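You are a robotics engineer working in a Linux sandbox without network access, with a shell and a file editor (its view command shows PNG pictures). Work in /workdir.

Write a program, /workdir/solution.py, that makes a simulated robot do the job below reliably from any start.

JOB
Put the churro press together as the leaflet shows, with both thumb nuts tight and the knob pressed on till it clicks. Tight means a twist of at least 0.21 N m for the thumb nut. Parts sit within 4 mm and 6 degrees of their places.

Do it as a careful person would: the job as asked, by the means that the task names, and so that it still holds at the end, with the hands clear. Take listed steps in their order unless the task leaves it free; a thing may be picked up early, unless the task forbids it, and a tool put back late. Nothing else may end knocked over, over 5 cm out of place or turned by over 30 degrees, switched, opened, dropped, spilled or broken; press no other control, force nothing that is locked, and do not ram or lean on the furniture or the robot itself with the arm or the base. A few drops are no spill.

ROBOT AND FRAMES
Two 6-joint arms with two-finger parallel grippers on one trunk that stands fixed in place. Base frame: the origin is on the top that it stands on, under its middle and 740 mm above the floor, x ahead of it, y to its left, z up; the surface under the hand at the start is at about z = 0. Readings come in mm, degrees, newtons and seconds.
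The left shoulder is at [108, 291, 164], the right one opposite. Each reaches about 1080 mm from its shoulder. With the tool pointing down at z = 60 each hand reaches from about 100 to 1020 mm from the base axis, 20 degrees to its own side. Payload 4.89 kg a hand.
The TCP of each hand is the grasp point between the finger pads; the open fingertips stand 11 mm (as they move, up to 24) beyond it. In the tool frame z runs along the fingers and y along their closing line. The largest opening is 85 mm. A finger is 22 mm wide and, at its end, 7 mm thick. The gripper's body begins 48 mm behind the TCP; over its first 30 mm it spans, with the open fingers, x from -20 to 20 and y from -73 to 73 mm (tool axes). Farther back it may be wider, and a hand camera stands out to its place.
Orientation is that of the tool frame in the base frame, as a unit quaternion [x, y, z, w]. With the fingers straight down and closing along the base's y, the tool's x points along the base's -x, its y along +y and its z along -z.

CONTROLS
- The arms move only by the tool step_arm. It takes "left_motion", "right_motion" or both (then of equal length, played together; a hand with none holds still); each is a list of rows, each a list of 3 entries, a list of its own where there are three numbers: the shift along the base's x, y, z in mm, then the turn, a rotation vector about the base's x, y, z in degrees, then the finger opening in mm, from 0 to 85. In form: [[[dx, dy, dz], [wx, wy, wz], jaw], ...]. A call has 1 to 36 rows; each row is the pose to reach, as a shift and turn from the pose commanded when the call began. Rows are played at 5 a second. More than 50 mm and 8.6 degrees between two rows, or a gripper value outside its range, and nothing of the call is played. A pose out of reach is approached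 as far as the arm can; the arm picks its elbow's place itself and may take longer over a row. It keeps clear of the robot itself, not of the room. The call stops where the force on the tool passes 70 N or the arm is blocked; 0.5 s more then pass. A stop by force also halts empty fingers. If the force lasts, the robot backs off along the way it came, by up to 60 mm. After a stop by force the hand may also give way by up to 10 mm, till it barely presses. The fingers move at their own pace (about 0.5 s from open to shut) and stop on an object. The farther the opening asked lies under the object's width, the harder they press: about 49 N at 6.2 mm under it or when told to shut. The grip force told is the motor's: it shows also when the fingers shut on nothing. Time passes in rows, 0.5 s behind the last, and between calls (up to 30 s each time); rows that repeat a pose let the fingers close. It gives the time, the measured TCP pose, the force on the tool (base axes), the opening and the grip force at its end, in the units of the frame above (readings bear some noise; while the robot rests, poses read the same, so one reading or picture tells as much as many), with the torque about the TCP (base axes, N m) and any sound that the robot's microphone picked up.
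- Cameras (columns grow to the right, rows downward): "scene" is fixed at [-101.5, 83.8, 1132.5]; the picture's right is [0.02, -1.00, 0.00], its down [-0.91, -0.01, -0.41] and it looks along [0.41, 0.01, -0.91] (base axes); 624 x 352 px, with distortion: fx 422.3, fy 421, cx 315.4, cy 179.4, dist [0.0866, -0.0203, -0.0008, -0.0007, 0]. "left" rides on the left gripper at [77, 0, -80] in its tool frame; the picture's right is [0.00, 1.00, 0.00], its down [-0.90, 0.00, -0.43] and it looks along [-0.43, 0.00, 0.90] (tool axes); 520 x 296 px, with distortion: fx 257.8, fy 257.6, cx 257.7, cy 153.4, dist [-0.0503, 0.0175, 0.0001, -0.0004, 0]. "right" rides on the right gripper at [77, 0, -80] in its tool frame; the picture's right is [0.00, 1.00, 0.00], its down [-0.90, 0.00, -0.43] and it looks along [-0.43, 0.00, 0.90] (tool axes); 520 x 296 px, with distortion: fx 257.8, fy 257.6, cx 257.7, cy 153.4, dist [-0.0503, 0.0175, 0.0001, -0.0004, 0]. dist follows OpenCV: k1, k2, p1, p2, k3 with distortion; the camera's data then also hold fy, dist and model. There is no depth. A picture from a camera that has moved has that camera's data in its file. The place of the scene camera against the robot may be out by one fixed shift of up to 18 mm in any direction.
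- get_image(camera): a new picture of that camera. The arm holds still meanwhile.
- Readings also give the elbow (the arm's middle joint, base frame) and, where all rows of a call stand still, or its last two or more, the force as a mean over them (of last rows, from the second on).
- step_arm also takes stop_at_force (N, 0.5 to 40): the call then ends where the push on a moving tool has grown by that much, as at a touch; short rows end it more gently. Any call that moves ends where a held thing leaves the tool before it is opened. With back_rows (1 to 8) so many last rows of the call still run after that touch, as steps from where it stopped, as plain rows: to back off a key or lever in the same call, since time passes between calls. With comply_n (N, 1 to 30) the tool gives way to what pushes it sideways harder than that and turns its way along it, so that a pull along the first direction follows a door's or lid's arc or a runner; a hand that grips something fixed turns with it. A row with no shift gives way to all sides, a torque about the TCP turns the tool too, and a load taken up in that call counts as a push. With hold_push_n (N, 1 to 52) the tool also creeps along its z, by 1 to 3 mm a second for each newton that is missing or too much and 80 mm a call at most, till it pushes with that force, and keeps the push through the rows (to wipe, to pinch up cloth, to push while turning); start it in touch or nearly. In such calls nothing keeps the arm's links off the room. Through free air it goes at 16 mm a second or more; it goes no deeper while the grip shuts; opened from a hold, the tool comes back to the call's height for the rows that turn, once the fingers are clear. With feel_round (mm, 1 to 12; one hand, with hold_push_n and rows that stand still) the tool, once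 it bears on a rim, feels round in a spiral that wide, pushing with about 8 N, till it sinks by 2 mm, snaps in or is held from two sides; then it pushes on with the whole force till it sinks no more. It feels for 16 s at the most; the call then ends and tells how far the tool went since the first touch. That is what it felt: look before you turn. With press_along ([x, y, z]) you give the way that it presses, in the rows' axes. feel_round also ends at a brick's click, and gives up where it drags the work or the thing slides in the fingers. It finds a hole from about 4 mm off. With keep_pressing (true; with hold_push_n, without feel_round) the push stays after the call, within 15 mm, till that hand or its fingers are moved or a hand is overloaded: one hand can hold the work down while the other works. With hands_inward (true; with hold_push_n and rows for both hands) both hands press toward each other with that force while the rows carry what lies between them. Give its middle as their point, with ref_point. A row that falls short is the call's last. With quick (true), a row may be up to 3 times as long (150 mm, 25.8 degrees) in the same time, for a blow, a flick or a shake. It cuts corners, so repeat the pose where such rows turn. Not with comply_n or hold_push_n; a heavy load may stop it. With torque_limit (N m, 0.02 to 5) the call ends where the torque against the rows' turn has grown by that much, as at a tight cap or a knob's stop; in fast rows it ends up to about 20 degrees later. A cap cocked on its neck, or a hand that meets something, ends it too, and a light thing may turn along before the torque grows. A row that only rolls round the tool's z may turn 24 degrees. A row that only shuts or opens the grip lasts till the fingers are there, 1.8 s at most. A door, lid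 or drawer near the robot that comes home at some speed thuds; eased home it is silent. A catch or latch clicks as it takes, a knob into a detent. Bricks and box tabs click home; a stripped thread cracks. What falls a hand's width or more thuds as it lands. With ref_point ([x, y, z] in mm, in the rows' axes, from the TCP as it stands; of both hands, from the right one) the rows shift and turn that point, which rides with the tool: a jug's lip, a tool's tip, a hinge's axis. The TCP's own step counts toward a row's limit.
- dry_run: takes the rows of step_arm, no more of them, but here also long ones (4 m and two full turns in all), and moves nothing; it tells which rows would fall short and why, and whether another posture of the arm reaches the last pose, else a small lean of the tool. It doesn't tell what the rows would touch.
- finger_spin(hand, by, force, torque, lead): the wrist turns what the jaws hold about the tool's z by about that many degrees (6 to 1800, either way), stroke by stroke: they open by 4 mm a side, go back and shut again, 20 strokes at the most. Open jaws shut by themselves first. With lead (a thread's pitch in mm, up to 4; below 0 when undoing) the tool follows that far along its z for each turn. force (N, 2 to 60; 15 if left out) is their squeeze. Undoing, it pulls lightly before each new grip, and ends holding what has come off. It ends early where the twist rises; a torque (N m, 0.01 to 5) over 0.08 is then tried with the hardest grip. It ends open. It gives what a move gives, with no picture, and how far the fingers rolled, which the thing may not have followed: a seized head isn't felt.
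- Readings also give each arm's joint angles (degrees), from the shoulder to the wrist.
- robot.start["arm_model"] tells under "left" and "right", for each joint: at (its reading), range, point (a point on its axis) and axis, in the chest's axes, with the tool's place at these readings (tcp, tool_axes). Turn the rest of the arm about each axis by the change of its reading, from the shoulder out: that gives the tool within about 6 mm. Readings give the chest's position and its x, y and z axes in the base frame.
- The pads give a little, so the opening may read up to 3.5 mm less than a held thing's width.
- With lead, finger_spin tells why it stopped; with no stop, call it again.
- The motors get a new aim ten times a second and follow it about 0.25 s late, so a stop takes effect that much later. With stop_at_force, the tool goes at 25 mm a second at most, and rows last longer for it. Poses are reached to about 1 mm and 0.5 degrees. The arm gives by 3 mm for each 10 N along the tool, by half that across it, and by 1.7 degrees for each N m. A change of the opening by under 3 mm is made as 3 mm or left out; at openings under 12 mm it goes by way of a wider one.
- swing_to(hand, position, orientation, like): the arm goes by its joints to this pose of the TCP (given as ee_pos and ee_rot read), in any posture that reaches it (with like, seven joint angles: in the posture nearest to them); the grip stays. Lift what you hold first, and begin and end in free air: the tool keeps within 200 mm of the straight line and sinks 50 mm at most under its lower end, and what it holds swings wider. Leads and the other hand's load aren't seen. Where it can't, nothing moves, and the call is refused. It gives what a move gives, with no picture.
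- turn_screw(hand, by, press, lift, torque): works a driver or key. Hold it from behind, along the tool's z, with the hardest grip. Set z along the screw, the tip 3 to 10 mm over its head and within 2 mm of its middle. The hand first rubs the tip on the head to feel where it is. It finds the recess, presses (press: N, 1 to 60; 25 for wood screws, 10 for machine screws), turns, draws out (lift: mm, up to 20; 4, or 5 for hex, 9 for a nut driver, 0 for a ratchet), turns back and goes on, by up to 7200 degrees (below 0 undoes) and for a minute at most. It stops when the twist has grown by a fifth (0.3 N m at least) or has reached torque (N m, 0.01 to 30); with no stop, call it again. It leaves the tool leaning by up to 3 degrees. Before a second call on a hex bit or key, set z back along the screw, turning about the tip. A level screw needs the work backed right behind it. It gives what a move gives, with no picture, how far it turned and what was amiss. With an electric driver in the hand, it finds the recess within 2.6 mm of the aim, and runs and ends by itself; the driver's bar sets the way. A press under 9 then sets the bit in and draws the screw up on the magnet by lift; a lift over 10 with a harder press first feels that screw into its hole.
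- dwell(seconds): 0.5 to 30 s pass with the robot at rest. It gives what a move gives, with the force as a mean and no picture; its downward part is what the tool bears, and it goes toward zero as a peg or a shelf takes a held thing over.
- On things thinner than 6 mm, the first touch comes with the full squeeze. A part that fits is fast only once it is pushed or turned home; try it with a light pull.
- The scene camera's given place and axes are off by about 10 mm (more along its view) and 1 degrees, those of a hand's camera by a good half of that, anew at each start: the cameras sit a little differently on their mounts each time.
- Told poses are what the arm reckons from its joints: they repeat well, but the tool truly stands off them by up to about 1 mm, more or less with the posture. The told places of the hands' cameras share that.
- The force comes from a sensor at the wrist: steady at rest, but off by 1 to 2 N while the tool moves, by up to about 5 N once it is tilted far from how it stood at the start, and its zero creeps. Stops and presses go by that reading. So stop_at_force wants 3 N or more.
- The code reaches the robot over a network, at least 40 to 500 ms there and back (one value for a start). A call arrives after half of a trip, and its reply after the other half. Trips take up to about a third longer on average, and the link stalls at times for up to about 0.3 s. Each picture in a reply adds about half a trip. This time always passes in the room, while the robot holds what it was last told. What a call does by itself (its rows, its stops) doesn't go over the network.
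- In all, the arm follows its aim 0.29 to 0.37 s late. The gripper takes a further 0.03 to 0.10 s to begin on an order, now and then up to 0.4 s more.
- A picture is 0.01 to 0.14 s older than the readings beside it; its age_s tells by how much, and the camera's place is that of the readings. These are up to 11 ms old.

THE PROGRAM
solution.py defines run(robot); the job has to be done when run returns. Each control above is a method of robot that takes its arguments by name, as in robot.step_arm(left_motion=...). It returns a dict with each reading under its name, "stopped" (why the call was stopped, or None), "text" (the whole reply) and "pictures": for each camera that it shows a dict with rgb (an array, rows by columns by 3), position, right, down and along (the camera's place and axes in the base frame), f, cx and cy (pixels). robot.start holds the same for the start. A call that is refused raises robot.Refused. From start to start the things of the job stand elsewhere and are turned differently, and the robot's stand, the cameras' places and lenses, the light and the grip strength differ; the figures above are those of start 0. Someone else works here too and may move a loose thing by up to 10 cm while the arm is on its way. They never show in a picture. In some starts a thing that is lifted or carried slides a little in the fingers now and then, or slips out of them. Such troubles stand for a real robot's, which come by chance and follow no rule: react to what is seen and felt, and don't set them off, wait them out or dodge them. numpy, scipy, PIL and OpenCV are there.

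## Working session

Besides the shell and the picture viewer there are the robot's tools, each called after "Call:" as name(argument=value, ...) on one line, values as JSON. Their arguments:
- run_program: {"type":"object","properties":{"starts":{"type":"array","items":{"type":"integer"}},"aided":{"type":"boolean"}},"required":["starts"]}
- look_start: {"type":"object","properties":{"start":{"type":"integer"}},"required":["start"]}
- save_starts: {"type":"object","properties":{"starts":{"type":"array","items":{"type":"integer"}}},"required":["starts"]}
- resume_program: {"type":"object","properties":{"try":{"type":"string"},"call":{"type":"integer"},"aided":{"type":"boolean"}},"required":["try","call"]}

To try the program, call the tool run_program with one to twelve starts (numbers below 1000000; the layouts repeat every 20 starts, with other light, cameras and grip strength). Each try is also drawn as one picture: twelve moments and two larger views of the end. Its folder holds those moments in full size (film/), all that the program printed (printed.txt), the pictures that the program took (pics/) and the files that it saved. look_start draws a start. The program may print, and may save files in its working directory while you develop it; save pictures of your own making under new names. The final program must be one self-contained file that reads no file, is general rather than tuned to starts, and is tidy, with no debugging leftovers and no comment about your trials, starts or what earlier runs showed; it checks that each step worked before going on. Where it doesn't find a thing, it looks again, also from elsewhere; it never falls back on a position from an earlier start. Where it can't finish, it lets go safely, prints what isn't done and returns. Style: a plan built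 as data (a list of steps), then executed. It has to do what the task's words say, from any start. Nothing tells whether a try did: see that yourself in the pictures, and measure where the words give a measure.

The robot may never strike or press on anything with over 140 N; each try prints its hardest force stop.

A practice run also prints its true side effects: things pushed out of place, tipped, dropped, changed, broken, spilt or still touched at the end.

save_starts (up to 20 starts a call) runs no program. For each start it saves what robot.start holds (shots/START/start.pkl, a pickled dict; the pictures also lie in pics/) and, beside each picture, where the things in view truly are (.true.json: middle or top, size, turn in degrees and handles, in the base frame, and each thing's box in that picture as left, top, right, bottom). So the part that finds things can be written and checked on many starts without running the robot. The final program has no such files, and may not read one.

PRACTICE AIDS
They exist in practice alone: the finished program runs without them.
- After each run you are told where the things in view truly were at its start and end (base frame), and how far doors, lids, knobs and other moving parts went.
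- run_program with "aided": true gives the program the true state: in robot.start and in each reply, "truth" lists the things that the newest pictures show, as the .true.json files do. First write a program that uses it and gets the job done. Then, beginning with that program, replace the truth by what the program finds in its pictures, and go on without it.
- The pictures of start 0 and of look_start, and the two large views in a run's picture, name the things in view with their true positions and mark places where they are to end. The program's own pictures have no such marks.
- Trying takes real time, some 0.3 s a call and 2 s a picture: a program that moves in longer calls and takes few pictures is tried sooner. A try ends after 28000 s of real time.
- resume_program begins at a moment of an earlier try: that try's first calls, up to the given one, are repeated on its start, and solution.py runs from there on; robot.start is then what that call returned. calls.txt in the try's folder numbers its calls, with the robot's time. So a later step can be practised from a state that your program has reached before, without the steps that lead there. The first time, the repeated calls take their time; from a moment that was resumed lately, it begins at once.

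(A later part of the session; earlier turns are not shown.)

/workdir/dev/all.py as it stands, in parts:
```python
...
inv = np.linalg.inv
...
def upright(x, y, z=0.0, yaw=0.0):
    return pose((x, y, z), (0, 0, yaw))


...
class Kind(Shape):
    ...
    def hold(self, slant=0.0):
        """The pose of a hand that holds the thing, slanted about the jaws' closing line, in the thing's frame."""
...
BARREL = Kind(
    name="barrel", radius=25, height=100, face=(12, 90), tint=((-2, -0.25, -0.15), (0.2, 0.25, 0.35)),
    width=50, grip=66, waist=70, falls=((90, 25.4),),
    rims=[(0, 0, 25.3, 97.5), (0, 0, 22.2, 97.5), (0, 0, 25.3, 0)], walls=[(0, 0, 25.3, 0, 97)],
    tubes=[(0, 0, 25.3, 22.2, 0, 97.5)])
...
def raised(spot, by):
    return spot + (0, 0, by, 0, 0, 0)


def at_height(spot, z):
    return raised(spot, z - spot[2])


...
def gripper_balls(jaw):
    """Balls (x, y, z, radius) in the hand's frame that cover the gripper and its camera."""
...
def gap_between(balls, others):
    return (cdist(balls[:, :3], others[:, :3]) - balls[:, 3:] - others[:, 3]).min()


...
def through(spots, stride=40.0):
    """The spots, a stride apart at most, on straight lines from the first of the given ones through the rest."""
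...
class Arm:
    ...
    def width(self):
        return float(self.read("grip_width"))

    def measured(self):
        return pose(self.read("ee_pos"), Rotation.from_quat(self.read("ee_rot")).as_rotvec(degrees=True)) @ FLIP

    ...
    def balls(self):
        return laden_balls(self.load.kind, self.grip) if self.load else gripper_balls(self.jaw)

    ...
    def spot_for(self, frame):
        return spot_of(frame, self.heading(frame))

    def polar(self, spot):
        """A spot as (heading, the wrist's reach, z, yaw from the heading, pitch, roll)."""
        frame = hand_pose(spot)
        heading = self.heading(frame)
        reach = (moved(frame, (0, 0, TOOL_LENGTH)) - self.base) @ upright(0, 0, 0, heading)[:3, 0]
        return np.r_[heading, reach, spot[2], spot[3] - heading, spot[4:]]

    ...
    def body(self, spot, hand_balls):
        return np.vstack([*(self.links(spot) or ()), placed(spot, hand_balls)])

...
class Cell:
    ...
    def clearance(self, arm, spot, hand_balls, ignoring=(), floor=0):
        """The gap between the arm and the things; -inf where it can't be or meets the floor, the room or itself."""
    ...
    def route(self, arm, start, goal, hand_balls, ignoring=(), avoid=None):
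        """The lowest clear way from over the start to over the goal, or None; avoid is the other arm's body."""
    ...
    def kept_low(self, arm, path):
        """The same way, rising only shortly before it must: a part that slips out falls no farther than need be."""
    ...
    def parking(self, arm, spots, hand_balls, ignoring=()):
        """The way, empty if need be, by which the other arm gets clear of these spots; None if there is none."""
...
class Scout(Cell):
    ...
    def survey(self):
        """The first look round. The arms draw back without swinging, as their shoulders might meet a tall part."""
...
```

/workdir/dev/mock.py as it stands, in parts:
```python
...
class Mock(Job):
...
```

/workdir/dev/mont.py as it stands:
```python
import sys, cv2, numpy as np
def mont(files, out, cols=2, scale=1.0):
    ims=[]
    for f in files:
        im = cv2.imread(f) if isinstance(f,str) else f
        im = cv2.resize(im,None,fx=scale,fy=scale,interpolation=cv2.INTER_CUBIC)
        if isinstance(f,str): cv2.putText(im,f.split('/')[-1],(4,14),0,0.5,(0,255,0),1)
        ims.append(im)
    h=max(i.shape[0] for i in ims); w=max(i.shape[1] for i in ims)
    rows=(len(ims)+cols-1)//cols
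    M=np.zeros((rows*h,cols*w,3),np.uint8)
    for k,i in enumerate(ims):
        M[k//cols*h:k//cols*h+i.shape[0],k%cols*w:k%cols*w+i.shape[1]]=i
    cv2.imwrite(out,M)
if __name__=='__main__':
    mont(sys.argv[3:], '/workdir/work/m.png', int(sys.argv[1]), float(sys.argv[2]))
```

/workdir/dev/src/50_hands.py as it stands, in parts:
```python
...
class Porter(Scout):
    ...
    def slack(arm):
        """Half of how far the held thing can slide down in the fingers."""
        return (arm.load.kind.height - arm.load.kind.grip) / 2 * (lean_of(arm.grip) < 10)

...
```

```bash
cd /workdir/dev; cat src/10_shapes.py
```

```text
"""Assembles the table churro press: nozzle, barrel, plunger, yoke, two thumb nuts and the knob.

The hand cameras find everything by fitting the known outlines of the parts to the edges in their
pictures. Lengths are in mm, angles in degrees, and poses are 4 x 4 matrices in the base frame.
"""
from collections import Counter
from contextlib import suppress
from dataclasses import dataclass, field
from functools import cache, partial
from itertools import chain, islice, product

import cv2
import numpy as np
from scipy.optimize import least_squares
from scipy.spatial.distance import cdist
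from scipy.spatial.transform import Rotation

inv = np.linalg.inv
norm = np.linalg.norm


class Setback(Exception):
    """A step went wrong in a way that another attempt may mend."""


class GiveUp(Exception):
    """The job cannot safely go on."""


# ---------------------------------------------------------------- geometry

def pose(at=(0, 0, 0), turn=(0, 0, 0)):
    """The pose with this origin and this rotation vector."""
    result = np.eye(4)
    result[:3, :3] = cv2.Rodrigues(np.radians(np.array(turn, float)))[0]
    result[:3, 3] = at
    return result


def upright(x, y, z=0.0, yaw=0.0):
    return pose((x, y, z), (0, 0, yaw))


def moved(frame, points):
    return np.asarray(points, float) @ frame[:3, :3].T + frame[:3, 3]


def unit(vectors):
    return vectors / np.maximum(norm(vectors, axis=-1, keepdims=True), 1e-9)


def bearing(vector):
    return np.degrees(np.arctan2(vector[1], vector[0]))


def wrapped(angle, period=360):
    return (angle + period / 2) % period - period / 2


def lean_of(frame):
    """The angle between a pose's z axis and the vertical."""
    return np.degrees(np.arccos(np.clip(frame[2, 2], -1, 1)))


def grid(*axes):
    return np.stack(np.meshgrid(*axes, indexing="ij"), -1).reshape(-1, len(axes))


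def spread(reach, step):
    return np.arange(-(reach // step), reach // step + 1) * step


# ---------------------------------------------------------------- shapes

@dataclass(eq=False)
class Shape:
    """The edges by which a thing shows in a picture, and the solids that hide what lies behind it."""
    lines: list = field(default_factory=list)   # straight edges: (from, to)
    rims: list = field(default_factory=list)    # level circles: (x, y, radius, z)
    walls: list = field(default_factory=list)   # cylinders seen by their sides: (x, y, radius, z0, z1)
    dome: np.ndarray = None                     # profile of a convex round body: rows of (radius, z)
    boxes: list = field(default_factory=list)   # (low corner, high corner)
    tubes: list = field(default_factory=list)   # (x, y, outer radius, inner radius, z0, z1)
    balls: np.ndarray = None                    # rows of (x, y, z, radius)

    def outline(self, eye, step):
        """Points and tangents, about a step apart, of the edges that can be seen from the eye."""
        lines, points, tangents = list(self.lines), [], []
        for x, y, radius, z0, z1 in self.walls:
            towards = np.arctan2(eye[1] - y, eye[0] - x)
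            aside = np.arccos(min(1.0, radius / np.hypot(eye[0] - x, eye[1] - y)))
            for angle in (towards - aside, towards + aside):
                foot = (x + radius * np.cos(angle), y + radius * np.sin(angle))
                lines.append(((*foot, z0), (*foot, z1)))
        for start, end in lines:
            run = np.subtract(end, start)
            count = int(max(3, norm(run) / step / 1.5))
            points.append(start + np.outer((np.arange(count) + 1) / (count + 1), run))
            tangents.append(np.tile(unit(run), (count, 1)))
        for x, y, radius, z in self.rims:
            cos, sin = self.circle(radius, step)
            points.append(np.c_[x + radius * cos, y + radius * sin, z + 0 * cos])
            tangents.append(np.c_[-sin, cos, 0 * cos])
        if self.dome is not None:
            radius = self.dome[:, 0].max()
            sight = eye - (0, 0, self.dome[:, 1].mean())
            across = unit(np.cross(sight, (1e-3, 0, 1)))
            cos, sin = self.circle(radius, step)
            normals = (np.outer(cos, across) + np.outer(sin, np.cross(unit(sight), across))
                       + sight * radius / (sight @ sight))
            farthest = self.dome[(np.c_[norm(normals[:, :2], axis=1), normals[:, 2]] @ self.dome.T).argmax(1)]
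            points.append(np.c_[unit(normals[:, :2]) * farthest[:, :1], farthest[:, 1]])
            tangents.append(unit(np.cross(normals, sight)))
        points, tangents = np.vstack(points), np.vstack(tangents)
        shown = ~self.hides(points, eye)
        return points[shown], tangents[shown]

    @staticmethod
    def circle(radius, step):
        angles = np.linspace(0, 2 * np.pi, int(max(10, 2 * np.pi * radius / step)), endpoint=False)
        return np.cos(angles), np.sin(angles)

    def hides(self, points, eye, margin=-0.3):
        """Which points lie behind the solids, these being grown by the margin."""
        rays = eye - points
        rays = np.where(abs(rays) < 1e-6, 1e-6, rays)
        hidden = np.zeros(len(points), bool)

        def slab(low, high, axes):
            a = (np.subtract(low, margin) - points[:, axes]) / rays[:, axes]
            b = (np.add(high, margin) - points[:, axes]) / rays[:, axes]
            return np.minimum(a, b).max(1).clip(0), np.maximum(a, b).min(1).clip(None, 1)

        def disc(x, y, radius):
            offset = points[:, :2] - (x, y)
            a, b = (rays[:, :2] ** 2).sum(1), (offset * rays[:, :2]).sum(1)
            half = np.sqrt((b * b - a * ((offset ** 2).sum(1) - radius ** 2)).clip(0))
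            return (-b - half) / a, (-b + half) / a

        for low, high in self.boxes:
            enter, leave = slab(low, high, [0, 1, 2])
            hidden |= enter < leave
        for x, y, outer, inner, z0, z1 in self.tubes:
            (enter, leave), (near, far) = slab([z0], [z1], [2]), disc(x, y, outer + margin)
            enter, leave = np.maximum(enter, near), np.minimum(leave, far)
            near, far = disc(x, y, max(0, inner - margin) if inner else 0)
            hidden |= (enter < leave) & ((enter < near) | (leave > far))
        if self.balls is not None:
            centres = self.balls[:, :3] - eye
            along = (-unit(rays) @ centres.T).clip(0, norm(rays, axis=1)[:, None])
            square = along * (along + 2 * unit(rays) @ centres.T) + (centres ** 2).sum(1)
            hidden |= (square < (self.balls[:, 3] + margin) ** 2).any(1)
        return hidden

    def gaps(self, points):
        """The distance of each point from the solids, below zero within them."""
        points, beyond = np.asarray(points)[:, None], []
        if self.boxes:
            low, high = np.transpose(self.boxes, (1, 0, 2))
            beyond.append(np.maximum(low - points, points - high))
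        if self.tubes:
            x, y, outer, _, z0, z1 = np.transpose(self.tubes)
            beyond.append(np.dstack([np.hypot(points[..., 0] - x, points[..., 1] - y) - outer,
                                     np.maximum(z0 - points[..., 2], points[..., 2] - z1)]))
        return np.hstack([norm(np.maximum(b, 0), axis=2) + np.minimum(b.max(2), 0) for b in beyond]).min(1)


def rectangle(half_x, half_y, z):
    corners = [(half_x, half_y, z), (-half_x, half_y, z), (-half_x, -half_y, z), (half_x, -half_y, z)]
    return list(zip(corners, corners[1:] + corners[:1]))


def knob_profile():
    angles = np.linspace(0, np.pi / 2, 24)
    under = np.c_[16.9 + 2 * np.cos(angles), 17.4 - 2 * np.sin(angles)]
    over = np.c_[18.9 * np.cos(angles) ** 0.8, 25 + 9 * np.sin(angles) ** 0.8]
    return np.vstack([under, over])


@dataclass(eq=False)
class Kind(Shape):
    """A sort of loose thing; its frame has the origin at its foot and z up as it stands on the table."""
    name: str = ""
    radius: float = 0       # of the footprint
    height: float = 0
    face: tuple = None      # (radius, z) of a circle on which its colour shows
    tint: tuple = None      # bounds of log ratios to the table's colour: green, red to green, blue to green
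    width: float = 0        # between the jaws
    grip: float = 0         # the fingertips' height over the foot
    waist: float = 0        # where a slanted hand takes it
    falls: tuple = ()       # the ways in which it may lie after a fall: (tilt, height of its middle)
    leans: tuple = ()       # the same for the ways in which it may lean on something
    round: bool = True

    def hold(self, slant=0.0):
        """The pose of a hand that holds the thing, slanted about the jaws' closing line, in the thing's frame."""
        sin, cos = abs(np.sin(np.radians(slant))), abs(np.cos(np.radians(slant)))
        steep = abs(slant) < 40
        depth = 11 if steep or sin < 0.1 else min(11, (min(self.radius, 15) - 1.5 - 11 * cos) / sin)
        least = 1.5 + depth * cos + 11 * sin        # keeps the corners of the pads off the table
        pivot = max(self.grip + depth if steep else self.waist, least) if abs(slant) < 90 else self.height - least
        return pose((0, 0, pivot), (0, -slant, 0)) @ pose((0, 0, fingertip(self.width) - depth))

    def middle(self, frame):
        return moved(frame, (0, 0, self.height / 2))

    def extent(self, frame):
        """How far it reaches from its middle along the table."""
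        return max(self.radius, self.height / 2 * np.sin(np.radians(lean_of(frame))))

    @cache
    def hull(self):
        return np.vstack([self.outline(np.array(eye), 12)[0] for eye in ((500, 0, 900), (-500, 0, -900))])

    def rests(self, leaning=True):
        """The poses in which it may rest with its middle over the origin, the most upright one first."""
        return [pose((0, 0, z), (0, tilt, 0) if self.round else (tilt, 0, 0)) @ pose((0, 0, -self.height / 2))
                for tilt, z in ((0, self.height / 2), *self.falls, *self.leans * leaning)]

    def alike_all_round(self, frame):
        return self.round and abs(frame[2, 2]) > 0.999

    def yaws(self, rest):
        """The yaws at which to look for it."""
        return [0] if self.alike_all_round(rest) else np.arange(0, 360 if self.round else 180, 260 / self.extent(rest))


POSTS = (-52, 52)           # along the stand's x
PLATE = (80, 58, 3)         # a top corner of its base plate
BRASS = ((-0.4, -0.25, -1), (0.7, 0.25, -0.05))

STAND = Shape(
    lines=rectangle(*PLATE) + rectangle(65.9, 34.8, 68) + rectangle(65.9, 34.8, 58.5),
    rims=[(0, 0, 32, 85.5), (0, 0, 26.1, 85.5), (0, 0, 26.1, 68), (0, 0, 16.6, 68)]
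    + [(x, 0, 7.5, 177.8) for x in POSTS],
    walls=[(x, 0, 7.5, 72, 177) for x in POSTS] + [(x, 0, 3.9, 180, 197) for x in POSTS],
    boxes=[((-80, -58, 0), PLATE), ((-66, -35, 58.5), (66, 35, 68))],
    tubes=[(0, 0, 32, 27.5, 67, 85.5)] + [(x, 0, 7.5, 0, 0, 177.8) for x in POSTS]
    + [(x, 0, 4, 0, 177, 200) for x in POSTS])
LEAFLET = Shape(
    lines=[((-210, 97, 1), (210, 97, 1))] + [((x, 97, 1), (x, 0, 264)) for x in (-210, 210)],
    boxes=[((-210, -97 + k * 9.6, 0), (210, 97 - k * 9.6, 26.5 * (k + 1))) for k in range(10)])
NOZZLE = Kind(
    name="nozzle", radius=25, height=23, face=(17, 21), tint=BRASS,
    width=50, grip=17, waist=21, falls=((45, 15), (90, 24.8), (180, 11.5)),
    rims=[(0, 0, 25, 23), (0, 0, 25, 15.2), (0, 0, 8.7, 0)], walls=[(0, 0, 10, 0, 12)],
    tubes=[(0, 0, 25, 0, 15.2, 23), (0, 0, 8.7, 0, 0, 16)])
BARREL = Kind(
    name="barrel", radius=25, height=100, face=(12, 90), tint=((-2, -0.25, -0.15), (0.2, 0.25, 0.35)),
    width=50, grip=66, waist=70, falls=((90, 25.4),),
    rims=[(0, 0, 25.3, 97.5), (0, 0, 22.2, 97.5), (0, 0, 25.3, 0)], walls=[(0, 0, 25.3, 0, 97)],
    tubes=[(0, 0, 25.3, 22.2, 0, 97.5)])
PLUNGER = Kind(
    name="plunger", radius=21, height=165, face=(14, 13), tint=((0, -0.3, 0.05), (1.2, 0.05, 0.4)),
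    width=10, grip=115, waist=70, falls=((96, 14),), leans=((45, 73), (70, 48)),
    rims=[(0, 0, 21.3, 17), (0, 0, 21.3, 0.5), (0, 0, 4.8, 162.5)], walls=[(0, 0, 4.8, 17, 162)],
    tubes=[(0, 0, 21.3, 0, 0.5, 17), (0, 0, 4.8, 0, 16, 162.5)])
YOKE = Kind(
    name="yoke", radius=68, height=12, face=(11, 9), tint=((-2, 0.25, -0.3), (0.5, 2, 0.3)),
    width=32, grip=2.5, falls=((90, 16),), round=False,
    lines=rectangle(67.7, 15.9, 12) + rectangle(67.7, 15.9, 0),
    rims=[(0, 0, 5.8, 12)] + [(x, 0, 4.6, 12) for x in POSTS], boxes=[((-67.7, -15.9, 0), (67.7, 15.9, 12))])
NUT = Kind(
    name="thumb nut", radius=15, height=15, face=(10, 12), tint=BRASS,
    width=29.6, grip=4, falls=((90, 14.9), (180, 7.3)),
    rims=[(0, 0, 14.85, 14.3), (0, 0, 14.85, 3.5), (0, 0, 4.2, 14.3), (0, 0, 10, 0), (0, 0, 4.2, 0)],
    tubes=[(0, 0, 14.85, 0, 3.5, 14.3), (0, 0, 10, 0, 0, 4)])
KNOB = Kind(
    name="knob", radius=19, height=34, face=(12, 25), tint=((-3, -0.25, -0.05), (-0.3, 0.15, 0.4)),
    width=38, grip=14, waist=22, falls=((65, 16), (80, 18), (99, 19), (180, 17)),
    rims=[(0, 0, 10.8, 0), (0, 0, 5.5, 0)], walls=[(0, 0, 10.8, 0, 15)], dome=knob_profile(),
    tubes=[(0, 0, 10.8, 0, 0, 32), (0, 0, 18.6, 0, 17.4, 25)])
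RING = Kind(
    name="wooden ring", radius=36, height=20, face=(26, 20), tint=((-1, 0.1, -0.3), (0.1, 0.5, 0.1)),
    rims=[(0, 0, 36, 20), (0, 0, 17, 20), (0, 0, 36, 0)], tubes=[(0, 0, 36, 17, 0, 20)])


def fingertip(jaw):
    """How far the fingertips stand beyond the TCP at this opening."""
    return np.sqrt(57.15 ** 2 - (jaw / 2 - 5.2) ** 2) - 32.4


def fingers(jaw):
    """The gripper's fingers in the tool frame."""
    edges = (((11, 1, -1.6), (11, 6.7, -1.6)), ((11, 1.7, -36), (11, 6.7, -36)), ((9, 0.15, 1), (-9, 0.15, 1)),
             ((11, 6.7, -5), (11, 6.7, -33)), ((11, 1.65, -5), (11, 1.65, -33)), ((-11, 0.15, -5), (-11, 0.15, -33)))
    blocks = (((-11, 0.2, -36), (11, 6.7, -1.6)), ((-8, 0.2, -80), (8, 14, -11)), ((-18, -12, -80), (18, 34, -41)))
    shape = Shape()
    for side in (-1, 1):
        shape.lines += list((np.array(edges) + (0, jaw / 2, fingertip(jaw))) * (1, side, 1))
        shape.boxes += list(np.sort((np.array(blocks) + (0, jaw / 2, fingertip(jaw))) * (1, side, 1), axis=1))
    return shape
```

```bash
cd /workdir/dev; grep -v "^   \(fit\|rec\|idn\)" /workdir/runs/035_start49/log.txt | sed -n 1,175p | grep -v "pic " | cut -c1-150 | grep -n "^ *[a-zA-Z-]\| l n" | head -90; cat load.py
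```

```text
1:  #1 2.9 l n10  [328.8, 305.0, 439.7] F [0.0, 0.6, -0.2] T [-0.06, -0.01, -0.01] w 85.1 0.1  
3:  #3 10.7 l n20  [329.0, 304.8, 439.8] F [-0.4, 0.3, 0.1] T [-0.03, -0.04, 0.0] w 85.1 0.1  
4:  #5 14.3 l n11  [329.2, 305.5, 440.4] F [-0.9, 0.1, 0.0] T [0.0, -0.12, 0.0] w 85.1 0.0  
5:  #7 18.0 l n11  [329.2, 305.6, 440.0] F [-0.2, 0.0, 0.1] T [-0.01, -0.04, 0.0] w 85.1 0.0  
6:  #9 21.6 l n11  [328.7, 305.2, 439.6] F [-0.1, 0.6, -0.4] T [-0.08, -0.01, 0.02] w 85.1 0.2  
7:  #11 25.3 l n11  [328.6, 305.3, 439.4] F [0.1, 0.6, 0.3] T [-0.08, 0.02, 0.0] w 85.1 0.2  
13:CALIBRATE left 5 [  4.4  -1.9 -10.8  -0.2  -0.1  -0.3] [311.2  99.7   0.3] y90.2 l0.0 merit 0.65 n950 
14:CALIBRATE right 5 [ 0.1  0.7  0.  -0.6 -0.2  0. ] [308.4  98.5   0.1] y90.2 l0.0 merit 0.64 n608 
15:FIND_STANDING 10 views
16:    - [311.2  99.7   0.3] y90.2 l0.0
17:    - [591.9  43.9   0. ] y92.6 l0.0
18:    wooden ring [230.9 269.2   0. ] y0.0 l0.0
19:    nozzle [429.  128.9   0. ] y0.0 l0.0
20:    barrel [182.4  72.5   0. ] y0.0 l0.0
21:    plunger [183.4 187.7   0. ] y0.0 l0.0
22:    yoke [415.1 -86.6   0. ] y83.8 l0.0
23:    thumb nut [ 307.  -222.3    0. ] y0.0 l0.0
24:    thumb nut [321.7 -31.4   0. ] y0.0 l0.0
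25:    knob [234.3 -43.3   0. ] y0.0 l0.0 [22s]
26:PLAN nozzle left turn 30 slant 0 goal [311.2  99.7  70. ] y-54.8 l0.0 park 0 
27:  #23 84.1 l n36  [339.0, 138.1, 261.1] F [-0.2, 0.5, -0.1] T [-0.05, -0.02, 0.0] w 85.1 0.1  
28:  #24 85.5 l n2  [335.9, 127.0, 250.7] F [-0.4, 0.4, 0.1] T [-0.04, -0.05, 0.01] w 85.1 0.1  
29:  #26 89.8 l n14  [323.2, 83.6, 253.6] F [0.1, 0.4, 1.0] T [-0.09, -0.01, 0.01] w 85.1 0.2  
30:  #28 93.7 l n12  [247.4, 102.7, 242.4] F [-0.6, -0.3, -0.2] T [0.06, -0.1, 0.03] w 85.1 0.0  
31:  #30 97.9 l n14  [308.7, 91.4, 254.1] F [-0.2, 0.7, -0.8] T [-0.12, -0.03, 0.0] w 85.1 0.0  
32:  #32 102.8 l n17  [279.1, 119.6, 250.5] F [0.3, 0.3, 0.1] T [-0.04, 0.04, 0.01] w 85.1 0.1  
33:CALIBRATE left 5 [  4.6  -2.  -10.8  -0.2  -0.1  -0.2] [310.3  99.9   1. ] y90.1 l0.0 merit 0.70 n1968 
34:PLAN nozzle left turn 30 slant 0 goal [311.2  99.7  70. ] y-54.8 l0.0 park 0 
35:  #34 107.7 l n2  [279.1, 119.6, 250.5] F [0.2, 0.5, 0.2] T [-0.06, 0.01, 0.01] w 74.5 0.0  
36:  #35 110.6 l n9  [428.6, 128.7, 234.9] F [0.0, 0.0, -0.1] T [-0.01, 0.02, 0.0] w 74.5 0.0  
37:SIGHT nozzle err [ 0.1 -0.4 -0.5] tilt 0 yaw -154.0 
38:  #37 112.3 l n1  [428.5, 128.8, 234.9] F [0.0, 0.0, 0.0] T [0.0, 0.01, -0.01] w 74.5 0.0  
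39:  #38 120.5 l n36 {'stop_at_force': 6.0} [428.5, 128.8, 58.5] F [0.1, 0.4, 0.1] T [-0.05, 0.01, 0.02] w 74.5 0.1  
40:  #39 121.9 l n2 {'stop_at_force': 6.0} [428.8, 128.7, 48.7] F [0.0, 0.2, -0.1] T [-0.02, 0.0, 0.01] w 74.5 0.1  
41:SIGHT nozzle err [-0.7 -0.8 -0.5] tilt 0 yaw -154.0 
42:  #41 123.7 l n1  [428.7, 128.7, 48.6] F [0.2, 0.1, 0.1] T [-0.01, 0.03, 0.02] w 74.5 0.0  
43:  #42 125.3 l n3 {'stop_at_force': 6.0} [427.9, 128.1, 38.5] F [0.2, 0.6, 0.0] T [-0.07, 0.03, 0.02] w 74.5 0.0  
44:SIGHT nozzle err [-0.6 -0.8 -0.5] tilt 0 yaw -154.0 
45:  #44 126.9 l n1  [427.8, 128.1, 38.4] F [0.3, 0.6, 0.1] T [-0.08, 0.03, 0.01] w 74.5 0.1  
46:LOSE nozzle [428.4 128.2  11.5]
47:  #45 128.5 l n2  [427.7, 128.1, 38.5] F [0.4, 0.6, 0.4] T [-0.06, 0.02, 0.01] w 50.0 39.3  
48:  #46 131.5 l n10 {'stop_at_force': 15} [428.1, 127.8, 83.0] F [0.3, 0.8, -2.0] T [-0.11, 0.06, -0.01] w 50.0 39.1  
49:CHECK_GRIP [  0.3  -0.  -38.5] y-0.0 l0.0 nominal -38.2 lean 0 err [-0.5 -0.1  0. ] tilt 0 yaw -154.0 
50:INSERT nozzle into the cup, cone down -145
51:  #48 137.3 l n18  [309.9, 100.4, 233.1] F [0.4, 0.2, -1.4] T [-0.02, 0.06, 0.01] w 50.0 39.9  
52:  #49 142.9 l n23 {'stop_at_force': 6.0} [310.6, 100.1, 119.6] F [-0.1, 0.7, -1.7] T [-0.09, 0.0, 0.01] w 50.0 39.5  
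53:CHECK_GRIP [  0.1  -0.  -38.3] y-0.0 l0.0 nominal -38.2 lean 0 err [-0.4  0.1 -0.2] tilt 0 yaw 121.0 
54:  #51 145.1 l n1  [310.5, 100.2, 119.6] F [0.0, 0.6, -1.7] T [-0.07, 0.01, 0.01] w 50.0 39.9  
55:  #52 147.9 l n24 {'stop_at_force': 5} [310.4, 100.4, 109.2] F [-0.1, 0.6, 0.7] T [-0.06, 0.02, 0.0] w 50.0 39.7 stopped in row 10 (left hand): the fo
56:INSERT bears at [310.5 100.4  70.9] y-54.8 l0.1 stand [310.3  99.8   0.9] y90.1 l0.0 
57:  #53 149.5 l n2  [310.3, 100.4, 109.2] F [-0.2, 0.2, -0.2] T [-0.01, -0.02, 0.0] w 62.3 0.1  
58:  #54 151.3 l n4  [310.0, 100.4, 134.2] F [0.1, 0.0, -0.1] T [0.01, 0.03, -0.01] w 62.3 0.1  
59:  #55 153.1 l n2  [309.9, 100.4, 134.0] F [0.2, -0.1, -0.1] T [0.02, 0.03, -0.01] w 0.0 39.4  
60:  #56 158.8 l n26 {'stop_at_force': 6.0} [310.3, 100.0, 102.9] F [-0.3, 0.0, 1.0] T [0.01, -0.05, 0.01] w 0.0 38.8 stopped in row 24 (left hand): the 
61:  #57 160.8 l n5  [310.0, 100.1, 134.5] F [0.1, 1.0, -0.1] T [-0.14, 0.02, -0.02] w 0.0 39.4  
62:  #58 162.6 l n2  [310.0, 100.1, 134.3] F [0.0, 0.9, -0.2] T [-0.13, 0.02, -0.02] w 62.3 0.0  
63:INSPECT nozzle [309.9 102.4  59.5] y90.1 l0.0 fixed False err [-1.1  2.4  3. ] tilt 0 yaw 119.0 
64:  #60 168.3 l n20 {'stop_at_force': 12} [310.1, 100.0, 234.5] F [-0.1, 0.8, -0.3] T [-0.11, -0.01, -0.01] w 62.3 0.0  
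65:  #61 173.7 l n20  [303.3, 64.4, 240.8] F [0.9, -0.2, 0.6] T [0.04, 0.15, 0.01] w 62.3 0.1  
66:  #62 176.7 l n10 {'stop_at_force': 6.0} [303.3, 64.3, 191.8] F [0.3, 0.3, 1.0] T [-0.06, 0.07, 0.01] w 62.3 0.0  
67:  #64 185.5 l n36  [346.3, 95.0, 241.1] F [0.2, 0.4, 0.4] T [-0.07, 0.01, 0.01] w 62.3 0.0  
68:  #65 188.5 l n10 {'stop_at_force': 6.0} [346.4, 94.7, 191.7] F [0.5, 0.2, 0.3] T [-0.02, 0.07, 0.02] w 62.3 0.0  
69:  #67 192.6 l n11  [592.2, 154.3, 359.7] F [-0.2, 0.3, 0.2] T [-0.04, -0.01, -0.01] w 62.3 0.2  
72:INSPECT nozzle [311.5  99.8  56.3] y90.2 l0.0 fixed True err [ 0.5 -0.2 -0.2] tilt 0 yaw 119.0 
73:Done: nozzle into the cup, cone down
75:PLAN barrel left turn 315 slant 0 goal [311.2  99.7  79.3] y-54.8 l0.0 park 19 
77:  #73 213.7 l n2  [592.0, 154.1, 359.7] F [-0.4, 0.0, 0.1] T [0.01, -0.04, -0.02] w 74.5 0.2  
78:  #74 218.2 l n17  [182.0, 72.8, 235.2] F [-0.1, 0.6, 0.3] T [-0.05, 0.01, 0.0] w 74.5 0.0  
79:SIGHT barrel err [ 0.6 -0.4  0. ] tilt 0 yaw 63.0 
80:  #76 219.8 l n1  [182.8, 74.5, 235.3] F [0.0, 0.1, 0.7] T [0.01, 0.0, 0.01] w 74.5 0.1  
81:  #77 225.5 l n23 {'stop_at_force': 6.0} [183.0, 74.1, 122.8] F [-0.3, 0.4, 0.1] T [-0.04, -0.03, 0.01] w 74.5 0.1  
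82:SIGHT barrel err [ 0.4 -0.3  0. ] tilt 0 yaw 63.0 
83:  #79 227.2 l n1  [183.4, 74.9, 122.9] F [-0.1, 0.5, 0.4] T [-0.07, -0.01, 0.0] w 74.5 0.0  
84:  #80 229.8 l n8 {'stop_at_force': 6.0} [183.3, 75.0, 87.1] F [0.2, 0.7, 0.7] T [-0.08, 0.02, 0.01] w 74.5 0.0  
85:SIGHT barrel err [ 0.6 -0.4  0. ] tilt 0 yaw 63.0 
86:  #82 231.5 l n1  [183.3, 75.0, 87.2] F [0.1, 0.5, 0.6] T [-0.06, 0.01, 0.02] w 74.5 0.0  
87:LOSE barrel [183.6  74.6  50. ]
88:  #83 233.1 l n2  [183.4, 75.0, 87.2] F [0.2, 0.8, 0.8] T [-0.05, 0.0, 0.01] w 50.7 42.8  
89:  #84 235.9 l n9 {'stop_at_force': 15} [183.1, 74.7, 132.1] F [0.2, 0.5, -0.9] T [-0.05, 0.04, 0.0] w 50.7 42.5  
90:CHECK_GRIP [ -0.7   0.3 -86.4] y-0.0 l0.2 nominal -87.2 lean 0 err [-0.6  0.4  0.7] tilt 0 yaw 63.0 
91:INSERT barrel onto the nozzle -145
92:  #86 240.6 l n12  [279.0, 88.5, 282.5] F [-0.3, 0.3, 0.5] T [-0.03, -0.03, 0.01] w 56.0 0.2  {'heard': 'thud'}
93:  #87 243.3 l n8  [278.9, 88.5, 282.4] F [0.0, 0.2, 0.6] T [-0.01, 0.01, 0.02] w 40.9 0.1  
94:Setback: DROP barrel off 51 z 282 -> [([192.0, 209.0, 25.0], 90)]
95:Setback: dropped
96:LOSE barrel [278.4  89.1 246. ]
97:  #90 248.1 l n14  [357.8, 135.1, 322.2] F [0.2, 0.8, -0.4] T [-0.11, 0.03, 0.01] w 41.2 0.1  
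98:  #92 252.6 l n15  [261.2, 131.2, 322.5] F [-0.4, 0.6, 0.0] T [-0.07, -0.06, -0.01] w 41.2 0.2  
99:  #94 257.1 l n15  [297.5, 43.1, 322.5] F [0.2, 0.2, 1.1] T [-0.05, 0.05, 0.0] w 41.2 0.1  
100:LOSE barrel [311.2  99.7 129.3]
import glob, pickle, sys, time, numpy as np
np.set_printoptions(precision=2,suppress=True,linewidth=200)
exec(compile(''.join(open(f).read() for f in sorted(glob.glob('/workdir/dev/src/[0-9]*.py'))),'/workdir/dev/all.py','exec'))
open('/workdir/dev/all.py','w').write(''.join(open(f).read() for f in sorted(glob.glob('/workdir/dev/src/[0-9]*.py'))))
from mont import mont
def overlay(view, items, zoom=3, pad=12, full=False):
    pts=[]
    for shape,frame,*bl in items:
        p,t=view.outline(shape,frame,*bl); pts.append(view.pixels(moved(inv(view.camera())@frame,p)))
    uv=np.vstack(pts) if pts else np.zeros((0,2))
    if full or not len(uv): lo=np.zeros(2,int); hi=view.size
    else: lo=np.maximum(uv.min(0)-pad,0).astype(int); hi=(uv.max(0)+pad).astype(int)
    im=cv2.resize((view.image[lo[1]:hi[1],lo[0]:hi[0],::-1]*255).astype(np.uint8),None,fx=zoom,fy=zoom,interpolation=cv2.INTER_CUBIC)
    for u in (uv-lo+.5)*zoom-.5: cv2.circle(im,tuple(np.round(u).astype(int)),1 if zoom>1.5 else 0,(0,255,0),-1)
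    return im
```

```bash
cd /workdir/dev; sed -n 160,193p /workdir/runs/035_start49/log.txt | cut -c1-160; cat > t49.py <<'E'
from mock import *
m=Mock(9); m.survey()
m.stand.frame=upright(311.2,99.7,0.3,90.2); m.leaflet.frame=upright(591.9,43.9,0,92.6)
for t,p in zip(m.loose,[(230.9,269.2,0,0),(311.5,99.8,56,0),None,(183.4,187.7,0,0),(415.1,-86.6,0,83.8),(307,-222.3,0,0),(321.7,-31.4,0,0),(234.3,-43.3,0,0)]): t.frame=p and upright(*p)
m.parts[0].fixed=True
import shots
S=pickle.load(open('/workdir/runs/035_start49/shots.pkl','rb'))
rd=S[40]['reading']
for a in m.arms:
    a.reading=rd; a.spot=a.spot_for(a.measured()); print(a.hand,a.spot,a.polar(a.spot))
m.robot.state=dict(rd)
arm=m.arms[1]; arm.load=m.parts[1]; arm.jaw=41; m.robot.width['right']=50
arm.grip=inv(BARREL.hold(-65)); print(arm.grip)
goal=upright(151.3,59.2,0,-56.7); spot=arm.spot_for(goal@inv(arm.grip))
print('clear',m.clearance(arm,arm.spot,arm.balls()))
for h in (30,30+2*m.slack(arm)):
    g=raised(spot,h); path=m.route(arm,arm.spot,g,arm.balls()); print(h,bool(path))
    if path:
        print('park plain',m.parking(arm,[*path,g],arm.balls()) is not None)
        path=m.kept_low(arm,path); path = through([*path, at_height(g, max(g[2], path[-1][2]))], 30)
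        print('park low',m.parking(arm,[*path,g],arm.balls()) is not None)
o=m.arms[0]; print(gap_between(o.body(o.spot,o.balls()),arm.body(arm.spot,arm.balls())), gap_between(o.body(o.spot,o.balls()),arm.body(arm.spot,gripper_balls(74))))
E
OMP_NUM_THREADS=1 python t49.py
```

```text
  #101 pic 33 left
   rec wooden ring [230.9 269.3   0. ] y0.0 l0.0 merit 0.77 n261
   rec plunger [185.6 190.    0. ] y0.0 l0.0 merit 0.74 n266
   rec yoke [416.2 -85.9   0. ] y83.4 l0.0 merit 0.81 n194
   rec thumb nut [ 308.1 -221.7    0. ] y0.0 l0.0 merit 0.77 n4
   rec thumb nut [322.1 -29.5   0. ] y0.0 l0.0 merit 0.74 n47
   rec knob [235.5 -41.7   0. ] y0.0 l0.0 merit 0.85 n76
  #102 299.2 l n19  [130.9, 236.8, 168.7] F [0.4, -0.3, 0.9] T [0.04, 0.06, -0.01] w 40.9 0.1  
  #103 pic 34 left
  #104 302.3 l n8  [77.9, 239.1, 168.3] F [0.0, -0.1, 0.6] T [0.05, 0.04, -0.01] w 40.9 0.1  
  #105 pic 35 left
  #106 306.0 l n9  [3.6, 202.7, 360.3] F [-0.1, 0.4, -0.2] T [-0.02, 0.0, -0.01] w 41.2 0.0  
  #107 314.2 r n36  [181.9, 273.2, 202.6] F [0.0, -0.4, -0.3] T [0.07, 0.02, -0.01] w 85.1 0.0  
  #108 315.6 r n2  [164.5, 295.5, 193.5] F [-0.2, -0.5, -0.4] T [0.07, -0.01, -0.02] w 85.1 0.0  
  #109 317.6 r n5 {'stop_at_force': 6.0} [164.8, 295.3, 168.5] F [-0.9, 0.1, -0.6] T [-0.01, -0.11, 0.0] w 85.1 0.1  
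  #110 pic 36 right
   idn barrel 3 views [ 58.3 307.8  25.4] y-20.7 l90.0 merit 0.73 n408
FIND_LYING barrel 3 views [ 58.3 307.8  25.4] y-20.7 l90.0 err [ 2.  -1.9  0.4] tilt 90 yaw -111.0 [24s]
PLAN barrel right turn 180 slant -65 goal [151.3  59.2   0. ] y-56.7 l0.0 park 0 
  #111 324.3 r n2  [164.8, 295.3, 168.5] F [-0.8, 0.4, -0.4] T [-0.05, -0.09, 0.01] w 73.9 0.0  
  #112 326.7 r n7  [127.7, 281.4, 234.9] F [-0.3, 0.0, -0.5] T [0.03, 0.0, -0.02] w 73.9 0.1  
  #113 pic 37 right
   rec barrel [ 58.  308.3  25.4] y-20.8 l90.0 merit 0.70 n58
SIGHT barrel err [ 1.8 -1.4  0.4] tilt 90 yaw -111.0 
  #114 328.5 r n1  [127.8, 281.4, 234.9] F [-0.4, 0.1, -0.7] T [0.02, 0.0, -0.02] w 73.9 0.0  
  #115 335.9 r n32 {'stop_at_force': 6.0} [127.4, 282.1, 77.9] F [-0.6, 0.2, -0.4] T [0.0, -0.04, -0.01] w 73.9 0.1  
  #116 pic 38 right
   rec barrel [ 58.7 308.3  25.4] y-20.6 l90.0 merit 0.72 n247
SIGHT barrel err [ 2.5 -1.3  0.4] tilt 90 yaw -111.0 
  #117 337.7 r n1  [128.3, 281.9, 77.8] F [-0.6, 0.0, -0.4] T [0.02, -0.04, -0.03] w 73.9 0.1  
  #118 340.5 r n9 {'stop_at_force': 6.0} [128.1, 281.9, 36.2] F [-0.3, -0.3, 0.0] T [0.03, -0.04, -0.02] w 73.9 0.0  
  #119 pic 39 right
   rec barrel [ 59.  308.8  25.4] y-21.1 l90.0 merit 0.63 n244
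SIGHT barrel err [ 2.6 -1.1  0.4] tilt 90 yaw -111.0 
left [  3.7  202.7  360.2   45.9   -0.11   0.04] [-67.68 179.9  360.2  113.59  -0.11   0.04]
right [129.4  281.4   78.9  159.12  24.53   0.06] [ 64.92 672.19  78.9   94.19  24.53   0.06]
[[  0.42  -0.    -0.91  63.44]
 [  0.     1.     0.     0.  ]
 [  0.91   0.     0.42 -41.03]
 [  0.     0.     0.     1.  ]]
clear 33.320436791008746
30 True
park plain False
park low False
30.0 True
park plain False
park low False
23.81786390197564 51.84257852458566
```

```bash
cd /workdir/dev; cat shots.py; grep -n "DROP\|FIND_LYING\|idn\|Stop\|^Done" /workdir/runs/035_start51/log.txt | cut -c1-170 | tail -30; cat src/25_overlay.py
```

```text
from data import *
import re
def run_views(d):
    S=pickle.load(open(f'/workdir/runs/{d}/shots.pkl','rb')); E={h:np.zeros(6) for h in A}; out=[]; lines=open(f'/workdir/runs/{d}/log.txt').read().split('\n'); cur=None; MM={h:[] for h in A}
    for l in lines:
        m=re.match(r'CALIBRATE (\w+) \d+ \[(.*?)\].*merit (\S+)',l)
        if m and float(m[3])>.45: E=dict(E); E[m[1]]=np.array(m[2].split(),float)
        m=re.match(r'  #\d+ pic (\d+)',l)
        if m:
            s=S[int(m[1])]; h=s['cam']; A[h].reading=s['reading']; MM[h].append(inv(A[h].measured()@FLIP)@told_camera(s))
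            old=int(d[:3])<30
            cur=dict(tool=told_camera(s)@inv(MOUNT if old else np.mean(MM[h],0)),i=int(m[1]),shot=s,E=E,lines=[],truth=s['truth']); out.append(cur)
        elif cur is not None: cur['lines'].append(l)
    return out
def view_of(c):
    s=c['shot']; return View(s,s['cam'],c['tool'],s['reading'][s['cam']+'_grip_width'],c['E'],robot_shape(s['reading']))
def held(c):
    for l in c['lines']:
        if l.startswith('  #'): break
        if l.startswith('CHECK_GRIP'):
            n=[x for x in c['lines'] if x.startswith('REFINE')][0][7:].split(' [')[0]; return n,l
KINDS={k.name:k for k in (NOZZLE,BARREL,PLUNGER,YOKE,NUT,KNOB,RING)}
def frame_of(line):
    m=re.search(r'\[(.*?)\] y(\S+) l(\S+)',line); p=np.array(m[1].split(),float); y,l=float(m[2]),float(m[3])
    return upright(*p,y+(180 if l>90 else 0))@pose(turn=(0,l,0))
def kind_in(line): return next(k for n,k in KINDS.items() if n in line)
def show(run,pics,tag='rec',zoom=1,k=0,full=True):
    V=run_views(run); ims=[]
    for i in pics:
        c=V[i]; ls=[l for l in c['lines'] if l.strip().startswith(tag)]
        items=[(kind_in(ls[k]),frame_of(ls[k]))] if ls else []
        ims.append(overlay(view_of(c),items,zoom=zoom,full=full))
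    return ims
M='/workdir/work/m.png'
96:Done: nozzle into the cup, cone down
124:Setback: DROP barrel off 1 z 230 -> [([-28.0, 198.0, 26.0], 90)]
155:   idn barrel 3 views [ 13.1 120.   25.4] y4.5 l90.0 merit 0.65 n382
156:FIND_LYING barrel 3 views [ 13.1 120.   25.4] y4.5 l90.0 err [ 1.   1.  -0.6] tilt 90 yaw -85.0 [26s]
228:Done: barrel onto the nozzle
255:Setback: DROP plunger off 1 z 360 -> [([2.0, -135.0, 17.0], 94)]
284:   idn plunger 3 views [450.1 234.7  22.6] y56.4 l96.0 merit 0.38 n305
285:FIND_LYING plunger 3 views None [([395.0, 151.0, 17.0], 94)] [221s]
308:   idn plunger 3 views [194.3 234.3  22.6] y95.4 l96.0 merit 0.29 n331
319:   idn plunger 3 views [378.2 126.6  19.8] y153.4 l70.0 merit 0.19 n295
327:   idn plunger 3 views [193.6 237.7  22.6] y95.5 l96.0 merit 0.27 n333
328:FIND_LYING plunger 6 views None [([395.0, 151.0, 17.0], 94)] [302s]
359:FIND_LYING plunger 16 views None [([395.0, 151.0, 17.0], 94)] [265s]
387:FIND_LYING plunger 16 views None [([395.0, 151.0, 17.0], 94)] [264s]
415:FIND_LYING plunger 16 views None [([395.0, 151.0, 17.0], 94)] [292s]
431:FIND_LYING plunger 11 views None [([395.0, 151.0, 17.0], 94)] [277s]
463:FIND_LYING plunger 16 views None [([395.0, 151.0, 17.0], 94)] [254s]
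464:Stopping: the plunger is nowhere to be seen. Not done: plunger into the barrel; yoke over the rod and the studs; first thumb nut tight; second thumb nut tight; knob p


class Overlay:
    """Views laid over each other on level planes, on which only the edges at that height agree."""
    CELL, COARSE = 2.0, 8

    def __init__(self, views, blockers, blur):
        self.views, self.blur, self.layers = views, blur, {}
        self.sights = [view.clear_sight(blockers) for view in views]
        axes = [np.arange(*span, self.CELL * self.COARSE) for span in ((-270, 780), (-800, 800))]
        self.nodes = grid(*axes).reshape(len(axes[0]), len(axes[1]), 2)
        self.corner = self.nodes[0, 0] - self.CELL * (self.COARSE - 1) / 2

    def finer(self, values):
        return cv2.resize(values.astype(np.float32), None, fx=self.COARSE, fy=self.COARSE)

    def layer(self, z):
        if z not in self.layers:
            edges, weights = np.zeros_like(self.finer(self.nodes[..., 0]), np.complex64), 0.15
            for view, sight in zip(self.views, self.sights):
                local = moved(inv(view.camera()), np.insert(self.nodes, 2, z, axis=2))
                pixels = self.finer(view.pixels(local).clip(-500, 1000))
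                nearness = (view.camera()[2, 3] - z) / norm(local, axis=2)
                weight = view.sample(sight, pixels) * self.finer(nearness ** 2)
                if (weight > 0.1).sum() > 500:
                    edges += weight * edge_field(view.sample(view.image, pixels), self.blur, weight > 0.1)
                    weights = weights + weight
            self.layers[z] = edges / weights
        return self.layers[z]

    def peaks(self, shape, yaws, count, rest=np.eye(4), apart=20):
        """The likeliest poses of a shape that rests on the table."""
        points, tangents = shape.outline(moved(inv(rest), (1, 1, 5000)), self.CELL / 2)
        points, tangents = moved(rest, points), tangents @ rest[:3, :3].T
        flat = abs(tangents[:, 2]) < 0.5
        points, tangents = points[flat], tangents[flat]
        half, scores = int(norm(points[:, :2], axis=1).max() / self.CELL) + 2, []
        levels = np.round(points[:, 2] / 4) * 4
        for yaw in yaws:
            turn, score = upright(0, 0, 0, yaw), 0
            cells = np.rint(moved(turn, points)[:, :2] / self.CELL).astype(int) + half
            across = (moved(turn, tangents)[:, :2] @ (1, 1j)) ** 2 / len(points)
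            for z in np.unique(levels):
                kernel = np.zeros((2 * half + 1, 2 * half + 1), np.complex64)
                np.add.at(kernel, tuple(cells[levels == z].T), across[levels == z])
                score = score + (cv2.filter2D(self.layer(z).real.copy(), -1, kernel.real.copy(), borderType=0)
                                 - cv2.filter2D(self.layer(z).imag.copy(), -1, kernel.imag.copy(), borderType=0))
            scores.append(score)
        best, turned = np.max(scores, axis=0), np.argmax(scores, axis=0)
        cells = np.argwhere((best == cv2.dilate(best, np.ones((apart + 1, apart + 1)))) & (best > 0.15))
        cells = cells[np.argsort(-best[tuple(cells.T)])[:count]]
        return [upright(*(self.corner + self.CELL * cell), 0, yaws[turned[tuple(cell)]]) @ rest for cell in cells]


def off_colour(views, kind, frame, blockers):
    """How far the colour of a thing at this pose, set against the table round it, lies outside its kind's."""
    circle = np.c_[(*Shape.circle(10, 2.5), np.zeros(25))]
    face = moved(frame, circle * kind.face[0] + (0, 0, kind.face[1]))
    table = circle * (kind.radius + 14 if frame[2, 3] < 50 else 120) + face.mean(0) * (1, 1, 0)
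    ratios = []
    for view in views:
        shown = [points[view.unhidden(points, [*blockers, *view.in_the_way])] for points in (face, table)]
        if min(map(len, shown)) > 6:
            inside, outside = (view.sample(view.image, view.pixels(moved(inv(view.camera()), [points])))[0]
                               for points in shown)
            red, green, blue = np.log((np.median(inside, 0) + 0.02) / (np.median(outside, 0) + 0.02))
            ratios.append((green, red - green, blue - green))
    tint = np.median(ratios, axis=0) if ratios else kind.tint[0]
    return abs(tint - np.clip(tint, *kind.tint))


def recognise(views, kind, frame, blockers, doubt, colour=(0, 0, 0)):
    """Matches a thing that rests at about this pose; colour tells how much the terms of its tint count."""
    turn = 0 if kind.alike_all_round(frame) else 5
    match = refine(views, kind, frame, (doubt, doubt, 0, 0, 0, turn), blockers, pose(kind.middle(frame)))
    match.merit -= off_colour(views, kind, match.frame, blockers) @ colour
    return match


def identify(views, kind, place, blockers, colour):
    """Tells how a thing lies whose middle is about at this place."""
    views = [view for view in views if view.unhidden(np.array([place]), view.in_the_way)[0]][-4:] or views[:1]
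    matches = []
    for rest in kind.rests():
        rough = [refine(views, kind, upright(*place[:2], 0, yaw) @ rest, (10, 10, 0, 0, 0, 0), blockers, roughly=True)
                 for yaw in kind.yaws(rest)]
        rough.sort(key=lambda match: -match.merit)
        matches += [recognise(views, kind, match.frame, blockers, 3, colour) for match in rough[:3]]
    chance = 0.47 * max(match.merit for match in matches)       # an edge that shows less counts against a pose
    return max(matches, key=lambda match: (match.merit - chance) * match.count)


def propped(views, kind, match, blockers, colour):
    """The match itself, or a clearly better one in which the thing rests partly on something else."""
    about = upright(*kind.middle(match.frame), bearing(match.frame[:, 2]))
    turns = (15, 15, 0) if kind.alike_all_round(match.frame) else (0, 15, 3) if kind.round else (10, 10, 1.4)
    other = refine(views, kind, pose((0, 0, 6)) @ match.frame, (1.4, 1.4, 7, *turns), blockers, pose((0, 0, 6)) @ about)
    other.merit -= 0.07 + off_colour(views, kind, other.frame, blockers) @ colour
    return other if other.merit > match.merit else match


def shifted(views, kind, match, blockers):
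    """Whether a long thing fits clearly better farther along its own length, where its sides look the same."""
    along = upright(*kind.middle(match.frame), bearing(match.frame[:, 2 if kind.round else 0]))
    return kind.extent(match.frame) > 40 and refine(
        views, kind, match.frame, (100, 0, 0, 0, 0, 0), blockers, along, roughly=True).merit > match.merit + 0.1


def standing(views, overlay, kind, blockers):
    """Matches for a thing that stands upright somewhere on the table."""
    frames = overlay.peaks(kind, kind.yaws(np.eye(4)), 6)
    return [recognise(views, kind, frame, blockers, 2.9, (0.6, 0.6, 0.6)) for frame in frames]


def lying(views, overlay, kind, blockers):
    """Matches for a thing that rests in any way somewhere on the table."""
    places = []
    for rest in kind.rests():
        for frame in overlay.peaks(kind, kind.yaws(rest), 4, rest):
            if all(norm((kind.middle(frame) - place)[:2]) > 8 for place in places):
                places.append(kind.middle(frame))
    return [identify(views, kind, place, blockers, (0.3, 0.6, 0.6)) for place in places]


def find_leaflet(views, overlay, stand):
    """Finds the leaflet by the foot of its front page, then by the side edges that rise from that."""
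    sides, blockers, best, found = Shape(lines=LEAFLET.lines[1:]), [(STAND, stand)], 15, None
    for foot in overlay.peaks(LEAFLET, bearing(stand[:, 0]) + spread(21, 1.5), 20, pose((0, -97, 0)), apart=60):
        for frame in (foot, foot @ upright(0, 194, 0, 180)):
            on_sides, on_all = ([Target(view, shape, lambda u: frame @ upright(u[0], u[1], 0, u[2]), blockers)
                                 for view in views] for shape in (sides, LEAFLET))
            unknowns = best_guess(on_sides, grid(spread(180, 3), [0], spread(1, 1)), 1.5, spacing=9)
            unknowns = fit_edges(on_all, unknowns, np.array([10, 10, 3]), (3, 2))
            score = np.prod(clarity(on_sides, unknowns)) * clarity(on_all, unknowns)[0] ** 2
            if score > best:
                best, found = score, on_all[0].place(unknowns)
    return found
```

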